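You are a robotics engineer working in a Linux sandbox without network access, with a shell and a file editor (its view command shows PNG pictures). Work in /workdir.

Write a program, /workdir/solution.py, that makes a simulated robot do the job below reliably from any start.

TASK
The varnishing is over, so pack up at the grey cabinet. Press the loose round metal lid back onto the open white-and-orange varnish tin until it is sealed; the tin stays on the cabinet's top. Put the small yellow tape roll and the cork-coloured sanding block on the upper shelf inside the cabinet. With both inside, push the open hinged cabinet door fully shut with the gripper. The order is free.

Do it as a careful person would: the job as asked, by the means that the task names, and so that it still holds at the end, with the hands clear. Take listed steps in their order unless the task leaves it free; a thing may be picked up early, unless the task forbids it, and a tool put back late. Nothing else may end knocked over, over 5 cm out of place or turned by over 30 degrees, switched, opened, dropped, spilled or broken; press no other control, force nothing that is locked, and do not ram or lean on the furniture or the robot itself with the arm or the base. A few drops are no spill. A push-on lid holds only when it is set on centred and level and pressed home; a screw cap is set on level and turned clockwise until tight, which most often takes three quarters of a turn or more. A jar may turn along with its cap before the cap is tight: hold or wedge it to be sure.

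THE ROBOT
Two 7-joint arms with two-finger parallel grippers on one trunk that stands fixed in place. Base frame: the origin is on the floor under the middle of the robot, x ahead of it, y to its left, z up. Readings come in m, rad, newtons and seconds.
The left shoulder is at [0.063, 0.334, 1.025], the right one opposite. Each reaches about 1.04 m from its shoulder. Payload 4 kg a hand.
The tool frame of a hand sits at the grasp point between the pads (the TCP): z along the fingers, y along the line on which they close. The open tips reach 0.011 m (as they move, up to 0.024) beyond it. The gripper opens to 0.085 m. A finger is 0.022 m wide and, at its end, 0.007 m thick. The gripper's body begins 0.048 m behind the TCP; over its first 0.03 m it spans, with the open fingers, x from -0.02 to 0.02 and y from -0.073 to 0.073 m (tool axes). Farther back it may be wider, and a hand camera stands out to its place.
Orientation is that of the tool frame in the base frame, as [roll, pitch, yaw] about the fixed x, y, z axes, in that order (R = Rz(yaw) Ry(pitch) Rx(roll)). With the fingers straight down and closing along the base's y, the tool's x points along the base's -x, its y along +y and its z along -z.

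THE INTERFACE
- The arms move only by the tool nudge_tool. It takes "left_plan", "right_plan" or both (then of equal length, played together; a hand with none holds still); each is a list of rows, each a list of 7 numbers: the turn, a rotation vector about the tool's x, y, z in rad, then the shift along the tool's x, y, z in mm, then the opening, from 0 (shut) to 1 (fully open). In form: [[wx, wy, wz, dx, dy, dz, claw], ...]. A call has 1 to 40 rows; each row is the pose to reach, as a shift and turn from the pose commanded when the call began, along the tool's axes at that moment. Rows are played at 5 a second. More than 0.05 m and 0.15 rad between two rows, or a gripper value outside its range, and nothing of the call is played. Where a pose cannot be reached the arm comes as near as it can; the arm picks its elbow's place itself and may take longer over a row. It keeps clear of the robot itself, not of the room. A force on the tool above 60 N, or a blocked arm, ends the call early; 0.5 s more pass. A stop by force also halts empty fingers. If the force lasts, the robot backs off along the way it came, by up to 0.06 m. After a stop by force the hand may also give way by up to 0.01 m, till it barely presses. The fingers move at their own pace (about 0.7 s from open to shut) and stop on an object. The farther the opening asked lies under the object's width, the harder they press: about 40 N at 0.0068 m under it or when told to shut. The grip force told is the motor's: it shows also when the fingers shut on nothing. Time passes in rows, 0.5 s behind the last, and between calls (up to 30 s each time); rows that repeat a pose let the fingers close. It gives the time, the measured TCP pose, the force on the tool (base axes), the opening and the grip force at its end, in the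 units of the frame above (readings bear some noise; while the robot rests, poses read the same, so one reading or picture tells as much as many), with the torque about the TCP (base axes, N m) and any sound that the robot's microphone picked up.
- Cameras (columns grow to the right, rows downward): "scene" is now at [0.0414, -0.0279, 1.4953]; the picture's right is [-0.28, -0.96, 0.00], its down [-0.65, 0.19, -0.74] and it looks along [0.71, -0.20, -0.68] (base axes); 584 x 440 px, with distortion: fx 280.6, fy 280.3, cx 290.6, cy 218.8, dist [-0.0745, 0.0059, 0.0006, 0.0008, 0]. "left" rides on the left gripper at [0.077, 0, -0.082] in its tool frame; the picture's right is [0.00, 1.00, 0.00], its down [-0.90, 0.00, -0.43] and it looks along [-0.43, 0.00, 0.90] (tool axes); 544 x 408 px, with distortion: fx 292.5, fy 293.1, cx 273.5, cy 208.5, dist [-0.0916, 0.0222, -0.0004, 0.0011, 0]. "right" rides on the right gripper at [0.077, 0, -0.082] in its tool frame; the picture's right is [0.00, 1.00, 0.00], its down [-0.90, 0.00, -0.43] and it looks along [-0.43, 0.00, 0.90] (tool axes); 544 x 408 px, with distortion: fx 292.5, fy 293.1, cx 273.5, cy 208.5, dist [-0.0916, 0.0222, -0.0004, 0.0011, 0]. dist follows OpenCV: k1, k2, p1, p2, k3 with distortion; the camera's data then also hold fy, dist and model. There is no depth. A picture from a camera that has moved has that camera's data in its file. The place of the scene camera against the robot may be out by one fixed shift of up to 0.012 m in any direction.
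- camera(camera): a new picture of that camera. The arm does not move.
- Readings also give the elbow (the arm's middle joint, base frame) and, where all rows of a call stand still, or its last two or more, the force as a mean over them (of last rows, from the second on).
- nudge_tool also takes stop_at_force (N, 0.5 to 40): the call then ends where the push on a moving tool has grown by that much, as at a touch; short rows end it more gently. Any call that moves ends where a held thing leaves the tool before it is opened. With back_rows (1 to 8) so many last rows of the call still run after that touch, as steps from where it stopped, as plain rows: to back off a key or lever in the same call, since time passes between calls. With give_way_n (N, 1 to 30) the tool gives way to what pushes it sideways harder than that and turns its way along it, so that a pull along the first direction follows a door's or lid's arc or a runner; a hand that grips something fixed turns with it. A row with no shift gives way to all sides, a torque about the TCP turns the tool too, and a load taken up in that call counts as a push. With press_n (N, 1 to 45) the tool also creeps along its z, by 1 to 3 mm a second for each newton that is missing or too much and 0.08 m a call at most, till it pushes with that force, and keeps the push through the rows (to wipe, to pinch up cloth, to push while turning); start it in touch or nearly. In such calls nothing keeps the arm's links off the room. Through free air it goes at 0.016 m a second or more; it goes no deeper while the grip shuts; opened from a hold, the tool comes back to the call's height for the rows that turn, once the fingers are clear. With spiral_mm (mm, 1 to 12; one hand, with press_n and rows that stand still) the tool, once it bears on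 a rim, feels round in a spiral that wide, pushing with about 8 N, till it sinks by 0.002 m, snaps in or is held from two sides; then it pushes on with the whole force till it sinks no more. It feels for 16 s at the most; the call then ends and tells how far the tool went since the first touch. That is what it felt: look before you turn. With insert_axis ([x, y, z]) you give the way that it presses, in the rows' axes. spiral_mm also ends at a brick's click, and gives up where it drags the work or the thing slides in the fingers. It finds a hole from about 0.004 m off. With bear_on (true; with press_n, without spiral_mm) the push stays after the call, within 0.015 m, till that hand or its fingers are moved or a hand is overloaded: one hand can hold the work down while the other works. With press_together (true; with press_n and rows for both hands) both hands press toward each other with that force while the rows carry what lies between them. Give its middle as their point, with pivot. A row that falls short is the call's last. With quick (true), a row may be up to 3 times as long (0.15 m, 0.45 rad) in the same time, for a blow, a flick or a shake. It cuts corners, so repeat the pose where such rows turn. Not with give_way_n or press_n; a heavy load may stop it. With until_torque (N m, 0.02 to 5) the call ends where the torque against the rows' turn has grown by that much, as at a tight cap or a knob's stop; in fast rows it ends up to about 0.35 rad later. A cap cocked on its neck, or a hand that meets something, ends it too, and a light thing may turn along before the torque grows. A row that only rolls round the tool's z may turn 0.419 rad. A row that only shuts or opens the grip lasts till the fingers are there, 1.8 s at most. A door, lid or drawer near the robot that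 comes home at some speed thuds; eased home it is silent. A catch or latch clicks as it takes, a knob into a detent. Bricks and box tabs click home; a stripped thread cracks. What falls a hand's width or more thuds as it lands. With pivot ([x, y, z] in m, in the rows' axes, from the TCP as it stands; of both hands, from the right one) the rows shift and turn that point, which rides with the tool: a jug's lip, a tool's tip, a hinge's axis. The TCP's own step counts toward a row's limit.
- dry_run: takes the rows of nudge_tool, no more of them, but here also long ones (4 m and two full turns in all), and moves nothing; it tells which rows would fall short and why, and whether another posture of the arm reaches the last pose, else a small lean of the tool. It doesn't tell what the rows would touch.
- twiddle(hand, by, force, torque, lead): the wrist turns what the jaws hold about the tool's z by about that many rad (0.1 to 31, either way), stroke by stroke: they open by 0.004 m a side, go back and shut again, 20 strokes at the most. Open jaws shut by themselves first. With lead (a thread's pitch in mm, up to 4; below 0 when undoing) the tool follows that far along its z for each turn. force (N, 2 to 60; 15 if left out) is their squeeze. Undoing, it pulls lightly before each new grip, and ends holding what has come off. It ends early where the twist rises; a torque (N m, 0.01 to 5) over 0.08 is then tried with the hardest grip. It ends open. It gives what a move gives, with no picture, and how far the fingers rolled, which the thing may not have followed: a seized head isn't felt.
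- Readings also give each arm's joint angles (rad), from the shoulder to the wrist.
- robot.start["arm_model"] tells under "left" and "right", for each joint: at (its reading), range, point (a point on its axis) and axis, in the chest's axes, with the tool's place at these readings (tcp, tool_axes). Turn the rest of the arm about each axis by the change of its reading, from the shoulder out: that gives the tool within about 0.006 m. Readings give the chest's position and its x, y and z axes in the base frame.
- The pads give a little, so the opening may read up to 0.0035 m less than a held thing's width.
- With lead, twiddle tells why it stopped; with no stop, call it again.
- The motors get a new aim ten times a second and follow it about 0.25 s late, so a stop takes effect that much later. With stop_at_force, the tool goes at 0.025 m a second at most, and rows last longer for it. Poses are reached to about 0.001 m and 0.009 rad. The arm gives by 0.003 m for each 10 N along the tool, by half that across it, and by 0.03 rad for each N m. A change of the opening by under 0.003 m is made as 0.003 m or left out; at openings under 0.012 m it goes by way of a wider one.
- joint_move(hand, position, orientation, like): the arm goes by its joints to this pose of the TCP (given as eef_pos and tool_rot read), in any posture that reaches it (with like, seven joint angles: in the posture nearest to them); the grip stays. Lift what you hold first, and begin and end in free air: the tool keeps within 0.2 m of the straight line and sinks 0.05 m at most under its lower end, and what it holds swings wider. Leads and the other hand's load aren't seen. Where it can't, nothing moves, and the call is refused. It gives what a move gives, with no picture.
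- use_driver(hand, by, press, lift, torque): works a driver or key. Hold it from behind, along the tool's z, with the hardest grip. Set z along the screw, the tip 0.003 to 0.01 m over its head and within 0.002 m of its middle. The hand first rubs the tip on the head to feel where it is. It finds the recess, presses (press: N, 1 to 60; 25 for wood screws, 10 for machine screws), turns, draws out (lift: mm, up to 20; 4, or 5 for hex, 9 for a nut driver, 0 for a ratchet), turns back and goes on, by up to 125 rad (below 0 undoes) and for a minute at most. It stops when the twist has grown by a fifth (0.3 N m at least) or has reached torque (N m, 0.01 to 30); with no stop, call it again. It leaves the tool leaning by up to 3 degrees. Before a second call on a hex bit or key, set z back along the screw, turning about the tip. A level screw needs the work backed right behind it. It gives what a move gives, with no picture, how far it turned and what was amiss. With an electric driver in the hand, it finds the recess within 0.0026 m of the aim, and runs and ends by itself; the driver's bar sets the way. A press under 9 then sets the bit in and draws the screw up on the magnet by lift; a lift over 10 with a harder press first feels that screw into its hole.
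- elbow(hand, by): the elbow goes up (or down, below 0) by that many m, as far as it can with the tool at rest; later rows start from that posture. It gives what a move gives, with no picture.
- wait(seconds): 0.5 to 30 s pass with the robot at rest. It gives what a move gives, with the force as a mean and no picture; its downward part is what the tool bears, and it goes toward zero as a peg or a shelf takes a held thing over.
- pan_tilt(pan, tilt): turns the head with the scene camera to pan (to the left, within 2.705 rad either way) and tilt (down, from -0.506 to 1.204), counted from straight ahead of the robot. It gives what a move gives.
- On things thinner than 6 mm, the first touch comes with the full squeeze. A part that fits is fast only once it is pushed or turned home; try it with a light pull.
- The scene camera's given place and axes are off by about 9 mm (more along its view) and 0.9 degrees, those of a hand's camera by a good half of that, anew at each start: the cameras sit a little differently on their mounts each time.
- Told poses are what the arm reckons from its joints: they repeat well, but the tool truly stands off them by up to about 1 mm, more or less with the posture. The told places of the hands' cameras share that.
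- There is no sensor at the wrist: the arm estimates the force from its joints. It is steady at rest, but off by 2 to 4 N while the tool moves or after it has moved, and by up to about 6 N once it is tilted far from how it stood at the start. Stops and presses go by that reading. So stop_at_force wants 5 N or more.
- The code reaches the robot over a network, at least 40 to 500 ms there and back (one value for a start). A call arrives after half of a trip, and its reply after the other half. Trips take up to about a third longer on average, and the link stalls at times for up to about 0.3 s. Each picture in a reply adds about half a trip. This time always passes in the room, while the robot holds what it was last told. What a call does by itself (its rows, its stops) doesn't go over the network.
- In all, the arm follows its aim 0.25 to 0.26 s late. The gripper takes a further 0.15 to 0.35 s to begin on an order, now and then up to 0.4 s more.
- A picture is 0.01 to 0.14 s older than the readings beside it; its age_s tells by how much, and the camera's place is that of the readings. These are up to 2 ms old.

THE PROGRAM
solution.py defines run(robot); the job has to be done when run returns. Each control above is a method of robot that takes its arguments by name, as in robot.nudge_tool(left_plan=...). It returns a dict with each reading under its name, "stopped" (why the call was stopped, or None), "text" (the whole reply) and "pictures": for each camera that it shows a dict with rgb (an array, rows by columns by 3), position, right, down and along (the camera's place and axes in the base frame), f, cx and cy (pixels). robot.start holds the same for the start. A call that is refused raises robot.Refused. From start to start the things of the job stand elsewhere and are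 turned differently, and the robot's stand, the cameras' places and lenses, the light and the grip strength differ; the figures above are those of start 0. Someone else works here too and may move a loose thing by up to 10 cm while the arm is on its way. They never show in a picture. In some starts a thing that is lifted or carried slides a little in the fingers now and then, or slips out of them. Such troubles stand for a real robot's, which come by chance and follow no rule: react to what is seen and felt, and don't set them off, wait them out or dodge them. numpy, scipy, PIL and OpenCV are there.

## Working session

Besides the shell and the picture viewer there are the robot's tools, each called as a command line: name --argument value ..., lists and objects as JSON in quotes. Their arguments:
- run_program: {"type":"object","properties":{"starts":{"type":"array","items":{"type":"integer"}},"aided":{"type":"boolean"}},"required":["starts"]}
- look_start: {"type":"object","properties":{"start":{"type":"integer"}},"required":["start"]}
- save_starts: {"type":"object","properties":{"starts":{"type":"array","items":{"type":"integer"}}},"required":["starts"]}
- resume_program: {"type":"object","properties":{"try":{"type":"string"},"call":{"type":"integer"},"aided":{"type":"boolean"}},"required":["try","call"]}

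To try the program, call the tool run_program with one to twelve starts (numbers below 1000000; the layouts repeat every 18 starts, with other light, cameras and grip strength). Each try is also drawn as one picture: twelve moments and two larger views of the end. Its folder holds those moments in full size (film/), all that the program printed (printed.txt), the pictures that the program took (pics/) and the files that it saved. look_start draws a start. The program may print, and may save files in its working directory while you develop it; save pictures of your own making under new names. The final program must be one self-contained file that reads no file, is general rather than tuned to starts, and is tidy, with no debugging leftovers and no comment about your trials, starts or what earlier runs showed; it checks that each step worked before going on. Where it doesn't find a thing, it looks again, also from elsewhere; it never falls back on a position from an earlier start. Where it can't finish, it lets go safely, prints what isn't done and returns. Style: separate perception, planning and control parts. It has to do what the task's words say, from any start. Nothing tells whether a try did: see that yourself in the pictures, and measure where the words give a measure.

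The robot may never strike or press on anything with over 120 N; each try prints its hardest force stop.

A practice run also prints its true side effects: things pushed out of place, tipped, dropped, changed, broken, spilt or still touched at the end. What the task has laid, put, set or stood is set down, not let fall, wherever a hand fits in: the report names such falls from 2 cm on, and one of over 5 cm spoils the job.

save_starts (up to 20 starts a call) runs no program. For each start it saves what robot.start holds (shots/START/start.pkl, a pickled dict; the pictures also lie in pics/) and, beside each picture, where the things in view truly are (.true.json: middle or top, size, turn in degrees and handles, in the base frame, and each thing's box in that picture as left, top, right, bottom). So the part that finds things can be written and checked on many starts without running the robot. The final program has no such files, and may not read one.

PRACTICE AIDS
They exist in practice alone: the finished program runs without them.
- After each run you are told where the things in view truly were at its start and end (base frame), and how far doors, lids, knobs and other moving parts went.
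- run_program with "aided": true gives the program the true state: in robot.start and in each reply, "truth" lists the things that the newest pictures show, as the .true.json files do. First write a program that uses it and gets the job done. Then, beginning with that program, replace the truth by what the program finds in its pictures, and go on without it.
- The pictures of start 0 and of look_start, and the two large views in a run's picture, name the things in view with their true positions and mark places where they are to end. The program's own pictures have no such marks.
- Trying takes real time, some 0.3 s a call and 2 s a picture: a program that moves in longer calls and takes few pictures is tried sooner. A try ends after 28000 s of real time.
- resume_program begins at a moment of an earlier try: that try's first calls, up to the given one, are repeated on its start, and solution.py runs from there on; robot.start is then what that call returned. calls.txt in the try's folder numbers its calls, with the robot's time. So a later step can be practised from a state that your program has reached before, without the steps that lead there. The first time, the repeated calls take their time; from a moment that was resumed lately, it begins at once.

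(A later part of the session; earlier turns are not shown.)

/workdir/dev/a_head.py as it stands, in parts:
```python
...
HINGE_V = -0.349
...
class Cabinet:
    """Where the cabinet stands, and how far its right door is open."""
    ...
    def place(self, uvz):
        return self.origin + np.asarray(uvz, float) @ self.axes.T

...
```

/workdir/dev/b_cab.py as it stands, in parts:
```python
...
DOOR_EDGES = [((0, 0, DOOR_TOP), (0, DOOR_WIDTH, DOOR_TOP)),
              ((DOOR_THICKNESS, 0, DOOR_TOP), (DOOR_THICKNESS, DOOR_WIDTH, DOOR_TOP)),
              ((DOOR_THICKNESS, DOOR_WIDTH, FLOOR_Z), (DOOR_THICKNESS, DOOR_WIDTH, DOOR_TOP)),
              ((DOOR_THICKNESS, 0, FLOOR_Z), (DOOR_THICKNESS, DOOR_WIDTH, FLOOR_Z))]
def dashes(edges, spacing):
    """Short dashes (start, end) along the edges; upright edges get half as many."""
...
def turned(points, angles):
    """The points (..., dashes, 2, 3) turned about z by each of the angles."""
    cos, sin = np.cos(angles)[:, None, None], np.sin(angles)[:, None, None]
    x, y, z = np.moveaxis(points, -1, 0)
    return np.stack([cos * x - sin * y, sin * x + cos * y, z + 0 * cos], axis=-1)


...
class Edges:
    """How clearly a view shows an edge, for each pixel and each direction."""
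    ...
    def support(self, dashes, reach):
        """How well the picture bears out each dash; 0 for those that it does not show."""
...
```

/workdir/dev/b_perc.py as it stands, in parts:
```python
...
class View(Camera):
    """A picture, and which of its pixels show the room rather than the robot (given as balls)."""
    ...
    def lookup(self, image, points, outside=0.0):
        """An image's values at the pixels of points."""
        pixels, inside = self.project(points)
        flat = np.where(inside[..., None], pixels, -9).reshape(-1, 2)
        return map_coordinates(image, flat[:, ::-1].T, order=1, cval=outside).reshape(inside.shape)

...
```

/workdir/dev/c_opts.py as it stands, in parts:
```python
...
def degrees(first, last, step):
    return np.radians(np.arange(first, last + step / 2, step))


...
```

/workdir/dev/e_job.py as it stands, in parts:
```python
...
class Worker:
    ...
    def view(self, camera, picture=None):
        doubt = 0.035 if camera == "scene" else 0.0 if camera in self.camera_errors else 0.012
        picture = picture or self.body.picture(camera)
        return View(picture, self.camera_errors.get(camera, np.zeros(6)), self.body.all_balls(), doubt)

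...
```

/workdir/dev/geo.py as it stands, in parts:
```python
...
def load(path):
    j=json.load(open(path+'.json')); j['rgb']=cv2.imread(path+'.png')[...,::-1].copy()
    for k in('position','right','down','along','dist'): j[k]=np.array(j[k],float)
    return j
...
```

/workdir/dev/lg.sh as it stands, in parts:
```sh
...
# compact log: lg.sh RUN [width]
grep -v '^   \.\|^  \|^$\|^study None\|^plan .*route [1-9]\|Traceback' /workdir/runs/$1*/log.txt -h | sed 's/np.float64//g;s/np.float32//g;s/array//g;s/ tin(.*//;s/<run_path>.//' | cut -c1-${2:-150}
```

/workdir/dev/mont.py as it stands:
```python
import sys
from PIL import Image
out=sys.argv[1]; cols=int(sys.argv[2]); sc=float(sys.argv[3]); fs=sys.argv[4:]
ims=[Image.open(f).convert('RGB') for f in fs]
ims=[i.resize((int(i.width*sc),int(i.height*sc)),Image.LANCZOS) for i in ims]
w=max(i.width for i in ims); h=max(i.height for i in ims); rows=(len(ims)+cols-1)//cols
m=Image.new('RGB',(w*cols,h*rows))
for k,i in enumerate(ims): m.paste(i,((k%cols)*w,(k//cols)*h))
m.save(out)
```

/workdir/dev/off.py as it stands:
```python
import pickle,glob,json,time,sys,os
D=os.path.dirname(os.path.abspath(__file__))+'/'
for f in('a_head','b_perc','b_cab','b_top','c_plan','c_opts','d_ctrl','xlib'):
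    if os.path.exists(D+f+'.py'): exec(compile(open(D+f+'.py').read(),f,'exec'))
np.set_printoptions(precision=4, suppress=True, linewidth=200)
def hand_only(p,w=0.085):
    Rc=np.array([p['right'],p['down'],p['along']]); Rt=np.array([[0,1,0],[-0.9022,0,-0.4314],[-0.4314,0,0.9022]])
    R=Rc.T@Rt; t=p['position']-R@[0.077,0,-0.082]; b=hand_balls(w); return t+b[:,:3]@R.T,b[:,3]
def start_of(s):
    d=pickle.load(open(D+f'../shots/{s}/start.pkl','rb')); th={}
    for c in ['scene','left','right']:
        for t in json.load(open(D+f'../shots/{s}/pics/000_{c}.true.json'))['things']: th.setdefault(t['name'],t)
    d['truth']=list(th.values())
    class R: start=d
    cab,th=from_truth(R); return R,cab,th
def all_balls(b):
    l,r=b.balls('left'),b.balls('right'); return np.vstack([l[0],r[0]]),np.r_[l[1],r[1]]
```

View /tmp/b.png

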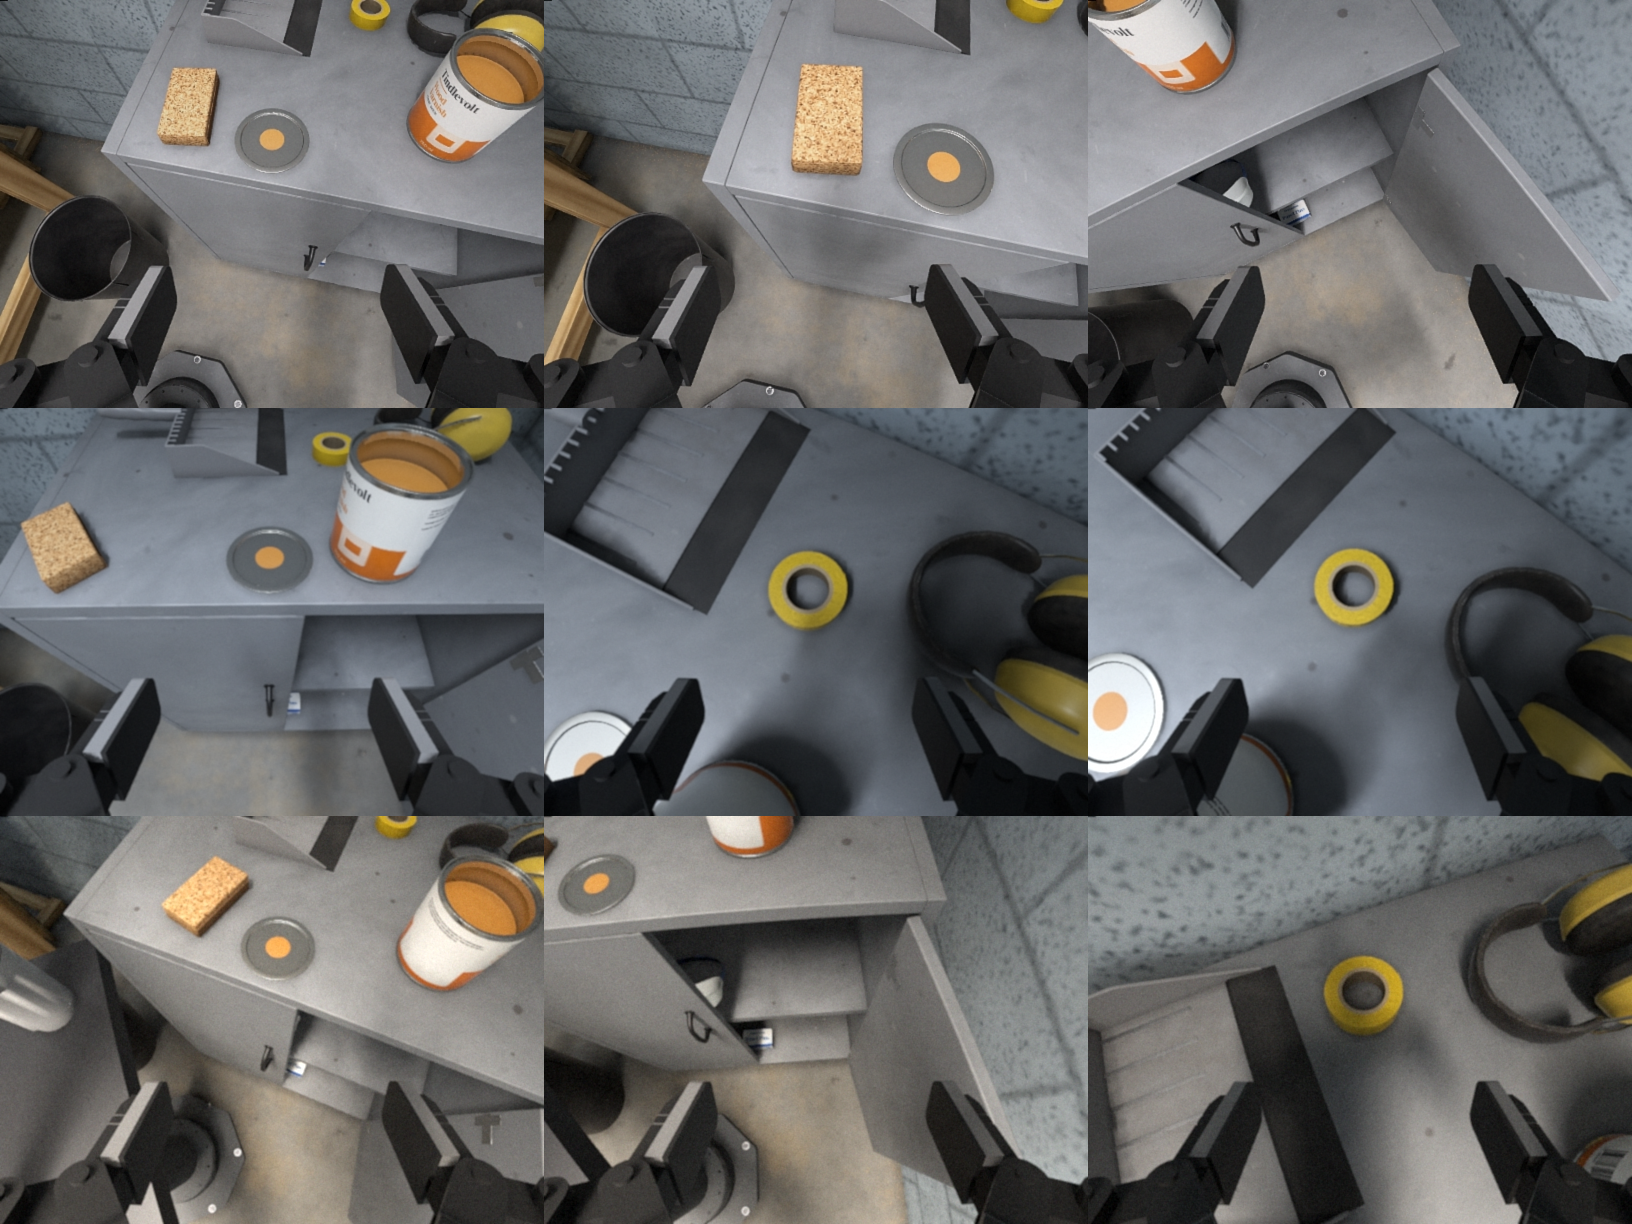

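```bash
cd /workdir/dev && cat > t23.py <<'EOF'
from rep import *
def door_scores(view,cab,edges_list,reach=1):
    e=Edges(view); angles=np.radians(np.arange(0,110,0.5))
    d=turned(dashes(edges_list,0.01),angles)+[0,HINGE_V,0]
    d=cab.place(d)
    sup=e.support(d,reach); ins=(view.lookup(view.free.astype('f4'),d[...,0,:])>0.5)
    return angles,sup.sum(1)/np.maximum(ins.sum(1),d.shape[1]/2),ins.mean(1)
ims=[]
for r in('013_start3','013_start0','013_start7','013_start8'):
    S=pickle.load(open(f'../runs/{r}/snaps.pkl','rb'))
    for n in S:
        for k,(pic,balls,errs,cab) in enumerate(S[n]):
            if pic['rgb'].shape[1]!=544: continue
            c=Cabinet(*cab); h=min(errs,key=lambda h:0 if h=='right' else 1)
            v=View(pic,errs[h],balls)
            a,s,ins=door_scores(v,c,DOOR_EDGES[:2])
            pk=[i for i in np.argsort(-s) if s[i]>=s[max(0,i-6):i+7].max()][:3]
            print(r,n,k,list(errs),[(round(np.degrees(a[i]),1),round(float(s[i]),2),round(float(ins[i]),2)) for i in pk])
            if r in('013_start3','013_start8'): ims.append(pic['rgb'][...,::-1])
ims=[cv2.resize(i,None,fx=.6,fy=.6) for i in ims]
cv2.imwrite('/tmp/a.png',np.vstack([np.hstack(ims[i:i+3]) for i in range(0,len(ims),3)]))
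EOF
python t23.py | sed 's/np.float64//g'; grep -h -A14 'door at 0.03' ../runs/013_start{3,8}/log.txt | cut -c1-190; grep -h click ../runs/013_start*/log.txt | cut -c1-200
```

```text
013_start3 door1 0 ['right', 'left'] [((34.0), 0.34, 0.63), ((0.0), 0.12, 0.31), ((16.5), 0.05, 0.64)]
013_start3 door1 2 ['right', 'left'] [((33.5), 0.39, 0.74), ((0.0), 0.26, 1.0), ((84.0), 0.05, 1.0)]
013_start3 door20 0 ['right', 'left'] [((0.0), 0.2, 0.49), ((4.0), 0.18, 0.49), ((16.0), 0.05, 0.36)]
013_start3 door5 0 ['right', 'left'] [((0.0), 0.24, 0.49), ((4.0), 0.14, 0.47), ((20.5), 0.02, 0.06)]
013_start3 door2 0 ['right', 'left'] [((2.0), 0.28, 0.49), ((28.0), 0.02, 0.39), ((19.0), 0.01, 0.46)]
013_start3 door2 2 ['right', 'left'] [((0.0), 0.08, 0.77), ((9.0), 0.08, 0.76), ((30.5), 0.05, 0.49)]
013_start0 door1 0 ['right', 'left'] [((34.0), 0.41, 0.63), ((87.0), 0.08, 0.51), ((44.5), 0.08, 0.83)]
013_start0 door1 2 ['right', 'left'] [((34.5), 0.43, 1.0), ((0.0), 0.22, 1.0), ((90.5), 0.12, 0.6)]
013_start0 door20 0 ['right', 'left'] [((15.5), 0.13, 0.73), ((0.0), 0.12, 0.94), ((4.0), 0.06, 0.93)]
013_start0 door5 0 ['right', 'left'] [((0.0), 0.09, 0.83), ((13.0), 0.08, 0.56), ((19.0), 0.03, 0.23)]
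013_start0 door2 0 ['right', 'left'] [((1.5), 0.38, 1.0), ((26.5), 0.14, 0.97), ((32.0), 0.05, 0.91)]
013_start0 door2 2 ['right', 'left'] [((8.5), 0.09, 0.74), ((29.5), 0.08, 0.44), ((25.5), 0.07, 0.49)]
013_start7 door1 0 ['right', 'left'] [((35.0), 0.43, 0.47), ((41.5), 0.14, 0.69), ((5.0), 0.05, 0.24)]
013_start7 door1 2 ['right', 'left'] [((34.5), 0.43, 1.0), ((13.5), 0.1, 0.86), ((6.0), 0.09, 0.93)]
013_start7 door20 0 ['right', 'left'] [((0.0), 0.31, 0.39), ((11.5), 0.04, 0.19), ((3.5), 0.03, 0.37)]
013_start7 door5 0 ['right', 'left'] [((1.0), 0.1, 0.37), ((6.5), 0.04, 0.27), ((13.5), 0.02, 0.06)]
013_start7 door2 0 ['right', 'left'] [((19.5), 0.04, 0.36), ((24.0), 0.03, 0.27), ((12.5), 0.01, 0.39)]
013_start7 door2 2 ['right', 'left'] [((4.0), 0.14, 0.67), ((12.5), 0.04, 0.69), ((19.5), 0.04, 0.67)]
013_start8 door1 0 ['right', 'left'] [((34.0), 0.43, 0.51), ((0.0), 0.18, 0.21), ((8.0), 0.08, 0.43)]
013_start8 door1 2 ['right', 'left'] [((34.5), 0.41, 0.74), ((0.0), 0.3, 1.0), ((89.5), 0.1, 0.93)]
013_start8 door20 0 ['right', 'left'] [((0.0), 0.22, 0.39), ((3.5), 0.05, 0.37), ((8.5), 0.05, 0.27)]
013_start8 door5 0 ['right', 'left'] [((0.0), 0.08, 0.37), ((11.5), 0.02, 0.09), ((15.5), 0.01, 0.03)]
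013_start8 door2 0 ['right', 'left'] [((19.5), 0.05, 0.34), ((14.5), 0.03, 0.39), ((2.0), 0.01, 0.1)]
013_start8 door2 2 ['right', 'left'] [((0.0), 0.08, 0.74), ((20.5), 0.07, 0.66), ((9.5), 0.06, 0.74)]
door at 0.03 [-0.0]
   . r 474.3 run<run<<module> [ 0.5516 -0.4464  0.8384] err [ 0.3  0.6 -0.2] 0.006 F [-2.3, 0.6, 1.4] w 0.0 29.3 
door at 0.02 [-0.0]
   . r 476.3 run<run<<module> [ 0.5618 -0.4465  0.8388] err [0.5 0.5 0.2] 0.004 F [-1.8, -0.3, -0.1] w 0.0 29.3 
door at 0.01 [-0.0]
   . r 477.6 run<run<<module> [ 0.5661 -0.4469  0.8388] err [-0.2  0.1  0.2] 0.005 F [-2.0, 1.5, -1.7] w 0.0 29.1 
door at 0.005 [-0.0]
   . r 479.3 run<run<<module> [ 0.569  -0.447   0.8388] err [-0.3 -0.   0.2] 0.005 F [-1.7, 0.8, -0.1] w 0.0 29.1 
door at 0.002 [-0.0]
   . r 480.4 run<run<<module> [ 0.5709 -0.4465  0.8387] err [-0.4  0.5  0.1] 0.005 F [-2.4, 0.4, -0.2] w 0.0 29.3 
door at 0.0 [-0.0]
   . r 481.5 run<run<<module> [ 0.5732 -0.4471  0.8386] err [-0.1 -0.2  0. ] 0.005 F [-1.7, 1.2, -1.0] w 0.0 28.7 
door at -0.002 [-0.0]
   . r 482.6 run<run<<module> [ 0.5733 -0.4472  0.8386] err [-3.  -0.3  0. ] 0.005 F [-8.3, 0.0, 0.9] w 0.0 30.0 
door at -0.005 [-0.0]
--
door at 0.03 [-0.0, 0.0]
   . r 274.0 run<run<<module> [0.5337 0.1101 0.8452] err [ 0.  -0.4 -0.3] 0.005 F [-0.8, -1.0, 0.2] w 0.0 19.3 
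door at 0.02 [-0.0, 0.0]
   . r 275.3 run<run<<module> [0.5411 0.1174 0.8454] err [ 0.3 -0.2 -0.1] 0.004 F [-1.5, -1.2, -0.7] w 0.0 19.2 
door at 0.01 [-0.0, 0.0]
   . r 276.3 run<run<<module> [0.5446 0.1209 0.8459] err [ 0.3 -0.2  0.4] 0.005 F [-1.7, -1.0, -1.5] w 0.0 19.1 
door at 0.005 [-0.0, 0.0]
   . r 277.1 run<run<<module> [0.5461 0.1232 0.8456] err [-0.3 -0.   0.1] 0.005 F [-1.4, -0.1, -1.9] w 0.0 19.2 
door at 0.002 [-0.0, 0.0]
   . r 277.9 run<run<<module> [0.5478 0.1241 0.8455] err [-0.  -0.5  0. ] 0.005 F [-1.9, -0.9, -1.0] w 0.0 19.7 
door at 0.0 [-0.0, 0.0]
   . r 278.7 run<run<<module> [0.5478 0.1242 0.8455] err [-1.5 -1.8  0. ] 0.006 F [-4.9, -3.6, 0.4] w 0.0 14.3 
door at -0.002 [-0.0, 0.0]
   . r 279.4 run<run<<module> [0.5478 0.1243 0.8456] err [-3.6 -3.9  0.1] 0.01 F [-8.4, -8.0, 2.3] w 0.0 13.9 
door at -0.005 [-0.0, 0.0]
   . r 422.7 run<run<<module> [ 0.5908 -0.0412  0.8382] err [ 0.2 -0.1 -0.4] 0.001 F [0.8, 1.3, 1.9] w 0.0 31.5 heard: click
   . r 472.8 run<run<<module> [ 0.5411 -0.4467  0.8386] err [-0.2  0.3  0. ] 0.005 F [-2.1, 0.9, -0.3] w 0.0 29.2 heard: click
   . l 388.9 run<run<<module> [0.453  0.0319 0.8452] err [-0.1  0.3 -0.3] 0.003 F [3.7, -1.2, 1.5] w 0.0 19.7 heard: click
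   . r 271.1 run<run<<module> [0.5176 0.0853 0.846 ] err [-0.3  0.2  0.5] 0.006 F [1.5, -0.2, -2.2] w 0.0 19.7 heard: click
```

View /tmp/a.png

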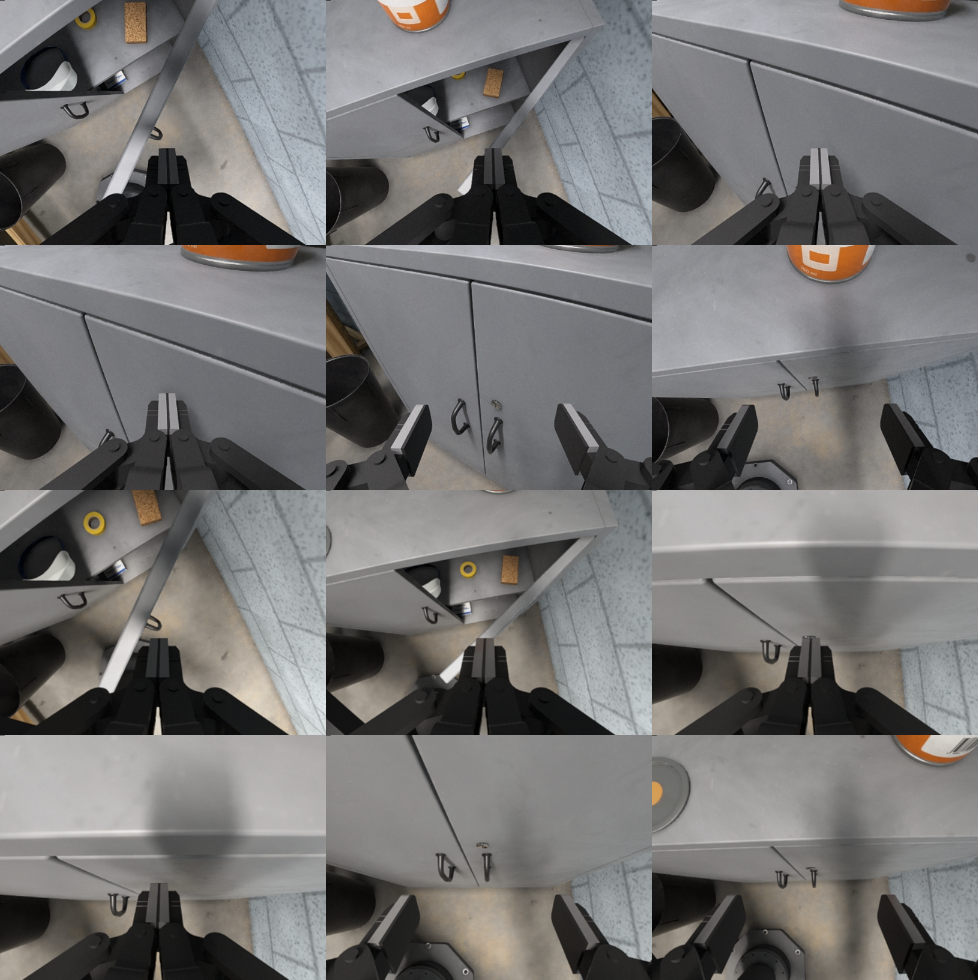

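```bash
cd /workdir/runs && grep -h -E 'lid on tin|set-on|feel<(centre|press)|press<|snap|set_down<carry' 013_start{0,8,3,7}/log.txt | cut -c1-170; for r in 0 8; do ls 013_start$r/pics/*.png | tr '\n' ' ' | sed "s#013_start$r/pics/##g"; echo; done; tail -5 013_start8/calls.txt
```

```text
before set-on (array([-0.001 , -0.0037,  0.    ]), np.float64(0.9242739256690531), np.float64(0.003776117894848574))
   . r 170.1 feel<set_down<carry [ 0.6446 -0.0844  1.0186] err [ 0.2 -0.2  0.6] 0.004 F [1.6, -1.7, 4.8] w 0.0036 35.4 
   . r 171.7 grip<set_down<carry<run [ 0.6446 -0.0844  1.0186] err [ 0.2 -0.2  0.6] 0.004 F [1.6, -1.7, 4.5] w 0.03 0.1 
   . r 173.2 set_down<carry<run [ 0.5994 -0.0844  1.0203] err [-0.  -0.1  0.3] 0.002 F [2.3, -1.5, 4.3] w 0.03 0.1 
   . r 175.2 grip<set_down<carry<run [ 0.5995 -0.0845  1.0202] err [ 0.1 -0.2  0.2] 0.003 F [2.3, -1.6, 4.3] w 0.0848 0.0 
lid on tin [ 0.7052 -0.0847  1.017 ] [-0.0208 -0.0006  0.117 ] 0.9815126050420168
   . r 194.0 feel<centre<centre_and_press [ 0.6676 -0.0863  1.0237] err [ 0.5 -0.5 -0.2] 0.003 F [2.8, -1.8, 4.2] w 0.06 0.1 
   . r 195.6 centre<centre_and_press<run [ 0.6069 -0.0875  1.024 ] err [-0.2 -0.1  0.1] 0.001 F [2.5, -0.1, 4.4] w 0.06 0.1 
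lid on tin [ 0.7264 -0.0856  1.017 ] [ 0.0005 -0.0015  0.117 ] 0.947935368043088
   . r 209.9 grip<press<centre_and_press< [ 0.7095 -0.0919  1.1118] err [-0.2 -0.  -0. ] 0.003 F [0.8, 0.1, 2.1] w 0.0 25.1 
   . r 211.1 go<press<centre_and_press [ 0.7279 -0.085   1.0592] err [-0.5 -0.1  0.4] 0.003 F [0.8, 0.0, 1.7] w 0.0 24.5 
   . r 213.4 feel<press<centre_and_press [ 0.728  -0.0847  1.0468] err [-0.4  0.2  8. ] 0.003 F [0.4, -0.8, 1.6] w 0.0 29.3 heard: snap | stopped in row 9 (right hand): f
   . r 216.4 press<press<centre_and_press [ 0.7277 -0.0851  1.0461] err [-0.3 -0.4 -0.7] 0.024 F [-3.7, -0.6, 25.6] w 0.0 30.3 
   . r 217.8 rise<press<centre_and_press [ 0.7283 -0.0848  1.1053] err [  0.3  -0.1 -26.5] 0.002 F [1.6, 2.1, 0.8] w 0.0 25.1 
   . r 219.9 grip<press<centre_and_press< [ 0.7277 -0.0847  1.1065] err [-0.6  0.1  1.2] 0.002 F [2.1, 0.1, 3.1] w 0.0852 0.0 
before set-on (array([-0.0016, -0.0008,  0.    ]), np.float64(0.9018659442663193), np.float64(0.003496108068845023))
   . r 337.3 feel<set_down<carry [0.701  0.0919 1.0194] err [-0.2  0.1  1.4] 0.007 F [0.2, -1.1, 2.1] w 0.0036 20.2 
   . r 338.8 grip<set_down<carry<run [0.7009 0.0916 1.0177] err [-0.3 -0.2 -0.3] 0.002 F [0.7, -0.3, -0.1] w 0.03 0.1 
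   . r 340.2 set_down<carry<run [0.6621 0.0691 1.0205] err [-0.1 -0.2  0.5] 0.003 F [1.5, 0.6, -0.8] w 0.03 0.0 
   . r 341.9 grip<set_down<carry<run [0.6622 0.0692 1.02  ] err [ 0.  -0.1  0. ] 0.003 F [1.4, 0.4, -0.8] w 0.0852 0.1 
lid on tin [0.7527 0.1228 1.017 ] [-0.0191 -0.0098  0.117 ] 0.9696969696969697
   . r 360.8 feel<centre<centre_and_press [0.7184 0.1055 1.0245] err [-1.  -0.2  0.6] 0.005 F [-4.0, -1.4, 0.4] w 0.0608 0.9 
   . r 362.5 centre<centre_and_press<run [0.6663 0.0788 1.0245] err [0.3 0.5 0.6] 0.003 F [3.5, -0.6, -1.0] w 0.0604 0.1 
lid on tin [0.7726 0.1319 1.017 ] [ 0.0008 -0.0006  0.117 ] 0.9327868852459016
   . r 374.2 grip<press<centre_and_press< [0.7496 0.117  1.111 ] err [-0.5 -0.1  0. ] 0.005 F [-0.9, 1.3, -2.7] w 0.0 18.7 
   . r 375.4 go<press<centre_and_press [0.7666 0.1283 1.0586] err [-0.2  0.3  0.6] 0.005 F [1.0, 1.1, -1.2] w 0.0 18.3 
   . r 377.3 feel<press<centre_and_press [0.7663 0.1284 1.0469] err [-0.5  0.4  8.9] 0.004 F [-0.2, 1.8, 0.6] w 0.0 18.8 stopped in row 7 (right hand): force; 
   . r 380.3 press<press<centre_and_press [0.7656 0.1292 1.0466] err [-0.7  0.8 -0.3] 0.038 F [-8.9, -3.6, 25.8] w 0.0 14.1 heard: snap
   . r 381.7 rise<press<centre_and_press [0.7693 0.1298 1.0976] err [  3.7   0.6 -34. ] 0.04 F [0.6, -0.2, -2.8] w 0.0 18.8 
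   . r 383.6 grip<press<centre_and_press< [0.7692 0.1301 1.0976] err [-0.1  0.3  0. ] 0.002 F [0.7, -0.4, -2.9] w 0.0852 0.0 
before set-on (array([-0.0018,  0.0031,  0.    ]), np.float64(0.9554960166706759), np.float64(0.0036960811202326007))
   . r 232.3 feel<set_down<carry [ 0.6716 -0.3735  1.0185] err [-0.4 -0.1  0.5] 0.003 F [-4.4, 1.5, -0.7] w 0.0035 35.3 
   . r 234.2 grip<set_down<carry<run [ 0.6714 -0.3735  1.0176] err [-0.6 -0.1 -0.4] 0.003 F [-4.7, 2.0, -1.5] w 0.0299 0.1 
   . r 235.8 set_down<carry<run [ 0.6398 -0.3412  1.0201] err [-0.3  0.5  0.1] 0.001 F [-4.3, 0.8, -3.6] w 0.0299 0.1 
   . r 238.2 grip<set_down<carry<run [ 0.6401 -0.3416  1.0198] err [-0.   0.1 -0.2] 0.003 F [-4.0, 0.4, -3.9] w 0.0853 0.0 
lid on tin [ 0.7144 -0.4163  1.017 ] [-0.0154  0.0147  0.117 ] 0.9562289562289562
   . r 259.2 feel<centre<centre_and_press [ 0.687  -0.39    1.0241] err [-0.1  0.3  0.2] 0.004 F [-2.6, 1.0, -1.9] w 0.0603 0.5 
   . r 261.1 centre<centre_and_press<run [ 0.6426 -0.3491  1.0238] err [-1.1 -0.2 -0.1] 0.004 F [-2.4, -0.7, -2.8] w 0.0603 0.1 
lid on tin [ 0.7296 -0.4303  1.017 ] [-0.0002  0.0006  0.117 ] 0.9506398537477148
   . r 275.6 grip<press<centre_and_press< [ 0.707  -0.4276  1.1119] err [-0.4 -0.4  0.1] 0.002 F [-0.7, 0.5, 0.5] w 0.0 32.7 
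   . r 277.1 go<press<centre_and_press [ 0.7267 -0.4306  1.0589] err [-0.5 -0.6  0.1] 0.002 F [0.6, 0.8, 0.1] w 0.0 32.2 
   . r 279.7 feel<press<centre_and_press [ 0.727  -0.4293  1.0468] err [-0.2  0.7  8. ] 0.002 F [0.1, 0.1, 2.4] w 0.0 29.4 heard: snap | stopped in row 9 (right hand): fo
   . r 283.0 press<press<centre_and_press [ 0.7263 -0.4298  1.0459] err [-0.7 -0.5 -0.9] 0.025 F [-6.2, 2.7, 25.3] w 0.0 29.4 
   . r 284.7 rise<press<centre_and_press [ 0.7291 -0.4304  1.1084] err [  2.8  -0.6 -22.5] 0.027 F [0.6, -0.1, -0.7] w 0.0 32.3 
   . r 287.4 grip<press<centre_and_press< [ 0.7287 -0.43    1.1089] err [-0.4  0.4  0.5] 0.002 F [-0.1, 1.1, -0.6] w 0.0847 0.1 
before set-on (array([-0.0035,  0.0007,  0.    ]), np.float64(0.8594137281179428), np.float64(0.0035402320592243914))
   . r 201.0 feel<set_down<carry [0.5753 0.0759 1.0187] err [-0.4 -0.   0.7] 0.002 F [-1.6, -1.8, 4.2] w 0.0036 20.5 
   . r 202.8 grip<set_down<carry<run [0.5752 0.0761 1.0178] err [-0.5  0.2 -0.2] 0.002 F [-2.2, -0.8, 0.7] w 0.03 0.1 
   . r 204.3 set_down<carry<run [0.5325 0.0643 1.0207] err [0.3 0.  0.7] 0.003 F [-1.6, -0.1, 2.8] w 0.03 0.1 
   . r 206.2 grip<set_down<carry<run [0.5329 0.0644 1.0204] err [0.7 0.1 0.4] 0.002 F [-1.5, 0.0, 2.6] w 0.0853 0.0 
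lid on tin [0.6333 0.0922 1.017 ] [-0.0212 -0.0048  0.117 ] 0.9612068965517241
   . r 227.1 feel<centre<centre_and_press [0.5962 0.0834 1.0236] err [-0.8 -0.5 -0.3] 0.005 F [-1.6, 0.1, 2.6] w 0.0603 0.5 
   . r 228.8 centre<centre_and_press<run [0.5382 0.0704 1.0241] err [-0.3 -0.2  0.2] 0.006 F [-2.7, 0.3, 0.7] w 0.0603 0.1 
lid on tin [0.654  0.0959 1.017 ] [-0.0004 -0.0011  0.117 ] 0.9390243902439024
   . r 243.6 grip<press<centre_and_press< [0.6363 0.083  1.1121] err [0.4 0.3 0.3] 0.004 F [-2.3, -0.2, 0.1] w 0.0 19.0 
   . r 245.0 go<press<centre_and_press [0.6521 0.0946 1.0589] err [0.1 0.1 0.1] 0.004 F [0.9, -0.6, 0.9] w 0.0 19.3 
   . r 247.6 feel<press<centre_and_press [0.6516 0.095  1.0466] err [-0.4  0.5  7.8] 0.003 F [-0.8, 0.7, 1.5] w 0.0 19.1 stopped in row 9 (right hand): force; 
   . r 250.7 press<press<centre_and_press [0.6515 0.0952 1.0464] err [-0.1  0.2 -0.2] 0.03 F [-5.1, -2.4, 26.4] w 0.0 14.3 heard: snap
   . r 252.2 rise<press<centre_and_press [0.6537 0.095  1.1082] err [  2.2  -0.2 -23.2] 0.03 F [-2.2, -0.2, -1.4] w 0.0 19.2 
   . r 254.8 grip<press<centre_and_press< [0.6539 0.0953 1.1077] err [ 0.2  0.3 -0.5] 0.002 F [-3.3, -2.5, 0.5] w 0.0853 0.1 
000_left.png 000_right.png 000_scene.png 006_right.png 009_right.png 011_right.png 014_right.png 016_right.png 020_right.png 023_right.png 025_right.png 029_right.png 033_right.png 037_right.png 041_right.png 045_right.png 049_right.png 052_right.png 055_right.png 059_right.png 071_right.png 075_right.png 084_right.png 094_right.png 105_right.png 117_left.png 119_left.png 121_left.png 123_left.png 126_left.png 128_left.png 132_left.png 134_left.png 153_left.png 156_left.png 159_left.png 162_left.png 165_left.png 170_right.png 173_right.png 176_right.png 191_right.png 206_right.png 207_scene.png 210_right.png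 218_right.png 221_right.png 229_right.png 230_scene.png 233_right.png 
000_left.png 000_right.png 000_scene.png 006_right.png 009_right.png 011_right.png 014_right.png 016_right.png 019_right.png 022_right.png 024_right.png 027_right.png 044_right.png 047_right.png 051_right.png 054_right.png 057_right.png 059_right.png 066_left.png 068_left.png 070_left.png 073_left.png 075_left.png 078_left.png 092_left.png 094_left.png 098_left.png 112_left.png 132_right.png 133_scene.png 135_right.png 140_right.png 144_right.png 152_right.png 153_scene.png 155_right.png 157_right.png 159_right.png 161_right.png 171_right.png 175_right.png 183_right.png 192_right.png 203_right.png 
175 375.4 s nudge_tool
176 377.3 s nudge_tool
177 380.3 s nudge_tool
178 381.7 s nudge_tool
179 383.6 s nudge_tool
```

```bash
cd /workdir/runs && ls 013_start0; cat 013_start0/printed.txt; grep -h -E 'study tin|before set-on|^start' 013_start0/log.txt | cut -c1-160; python ../dev/mont.py /tmp/b.png 3 1.0 013_start0/pics/{084,094,105}_right.png 013_start8/pics/{183,192,203}_right.png; python -c "
import json;d=json.load(open('../shots/0/pics/000_scene.true.json'));print([t for t in d['things'] if 'tin' in t['name'] or t['name']=='lid'])"
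```

```text
calls.txt
dump1.pkl
dump2.pkl
dump3.pkl
dump4.pkl
film
film.png
log.txt
pics
printed.txt
snaps.pkl
solution.py
Shelving neither hand can take it
Shelving neither hand can take it
Shelving neither hand can take it
[True, True, True, True] 442.6
start tin(0.709 -0.085 -151 s0.85 d46) lid(0.712 0.041 145 s0.84 d19) block(0.731 0.289 -143 s0.93 d21)
study tin (array([ 0.726 , -0.0841,  0.9   ]), np.float64(0.97), np.float64(0.002)) tin(0.726 -0.084 58 s0.97 d2) lid(0.709 0.040 73 s0.91 d2) block(0.725 0.285
before set-on (array([-0.001 , -0.0037,  0.    ]), np.float64(0.9242739256690531), np.float64(0.003776117894848574))
[{'name': 'wood varnish tin', 'centre': [0.726, -0.083, 0.958], 'size': [0.106, 0.106, 0.117], 'yaw': -153.0, 'tilt': 0, 'foot_top_z': [0.9, 1.017], 'box': [228, 177, 267, 227]}, {'name': 'insulating tape', 'centre': [0.921, -0.055, 0.909], 'size': [0.062, 0.062, 0.019], 'yaw': 48.0, 'tilt': 0, 'foot_top_z': [0.9, 0.919], 'box': [225, 175, 241, 186]}, {'name': 'lid', 'centre': [0.71, 0.041, 0.902], 'size': [0.105, 0.105, 0.004], 'yaw': -90.0, 'tilt': 0, 'foot_top_z': [0.9, 0.903], 'box': [195, 215, 228, 238]}]
```

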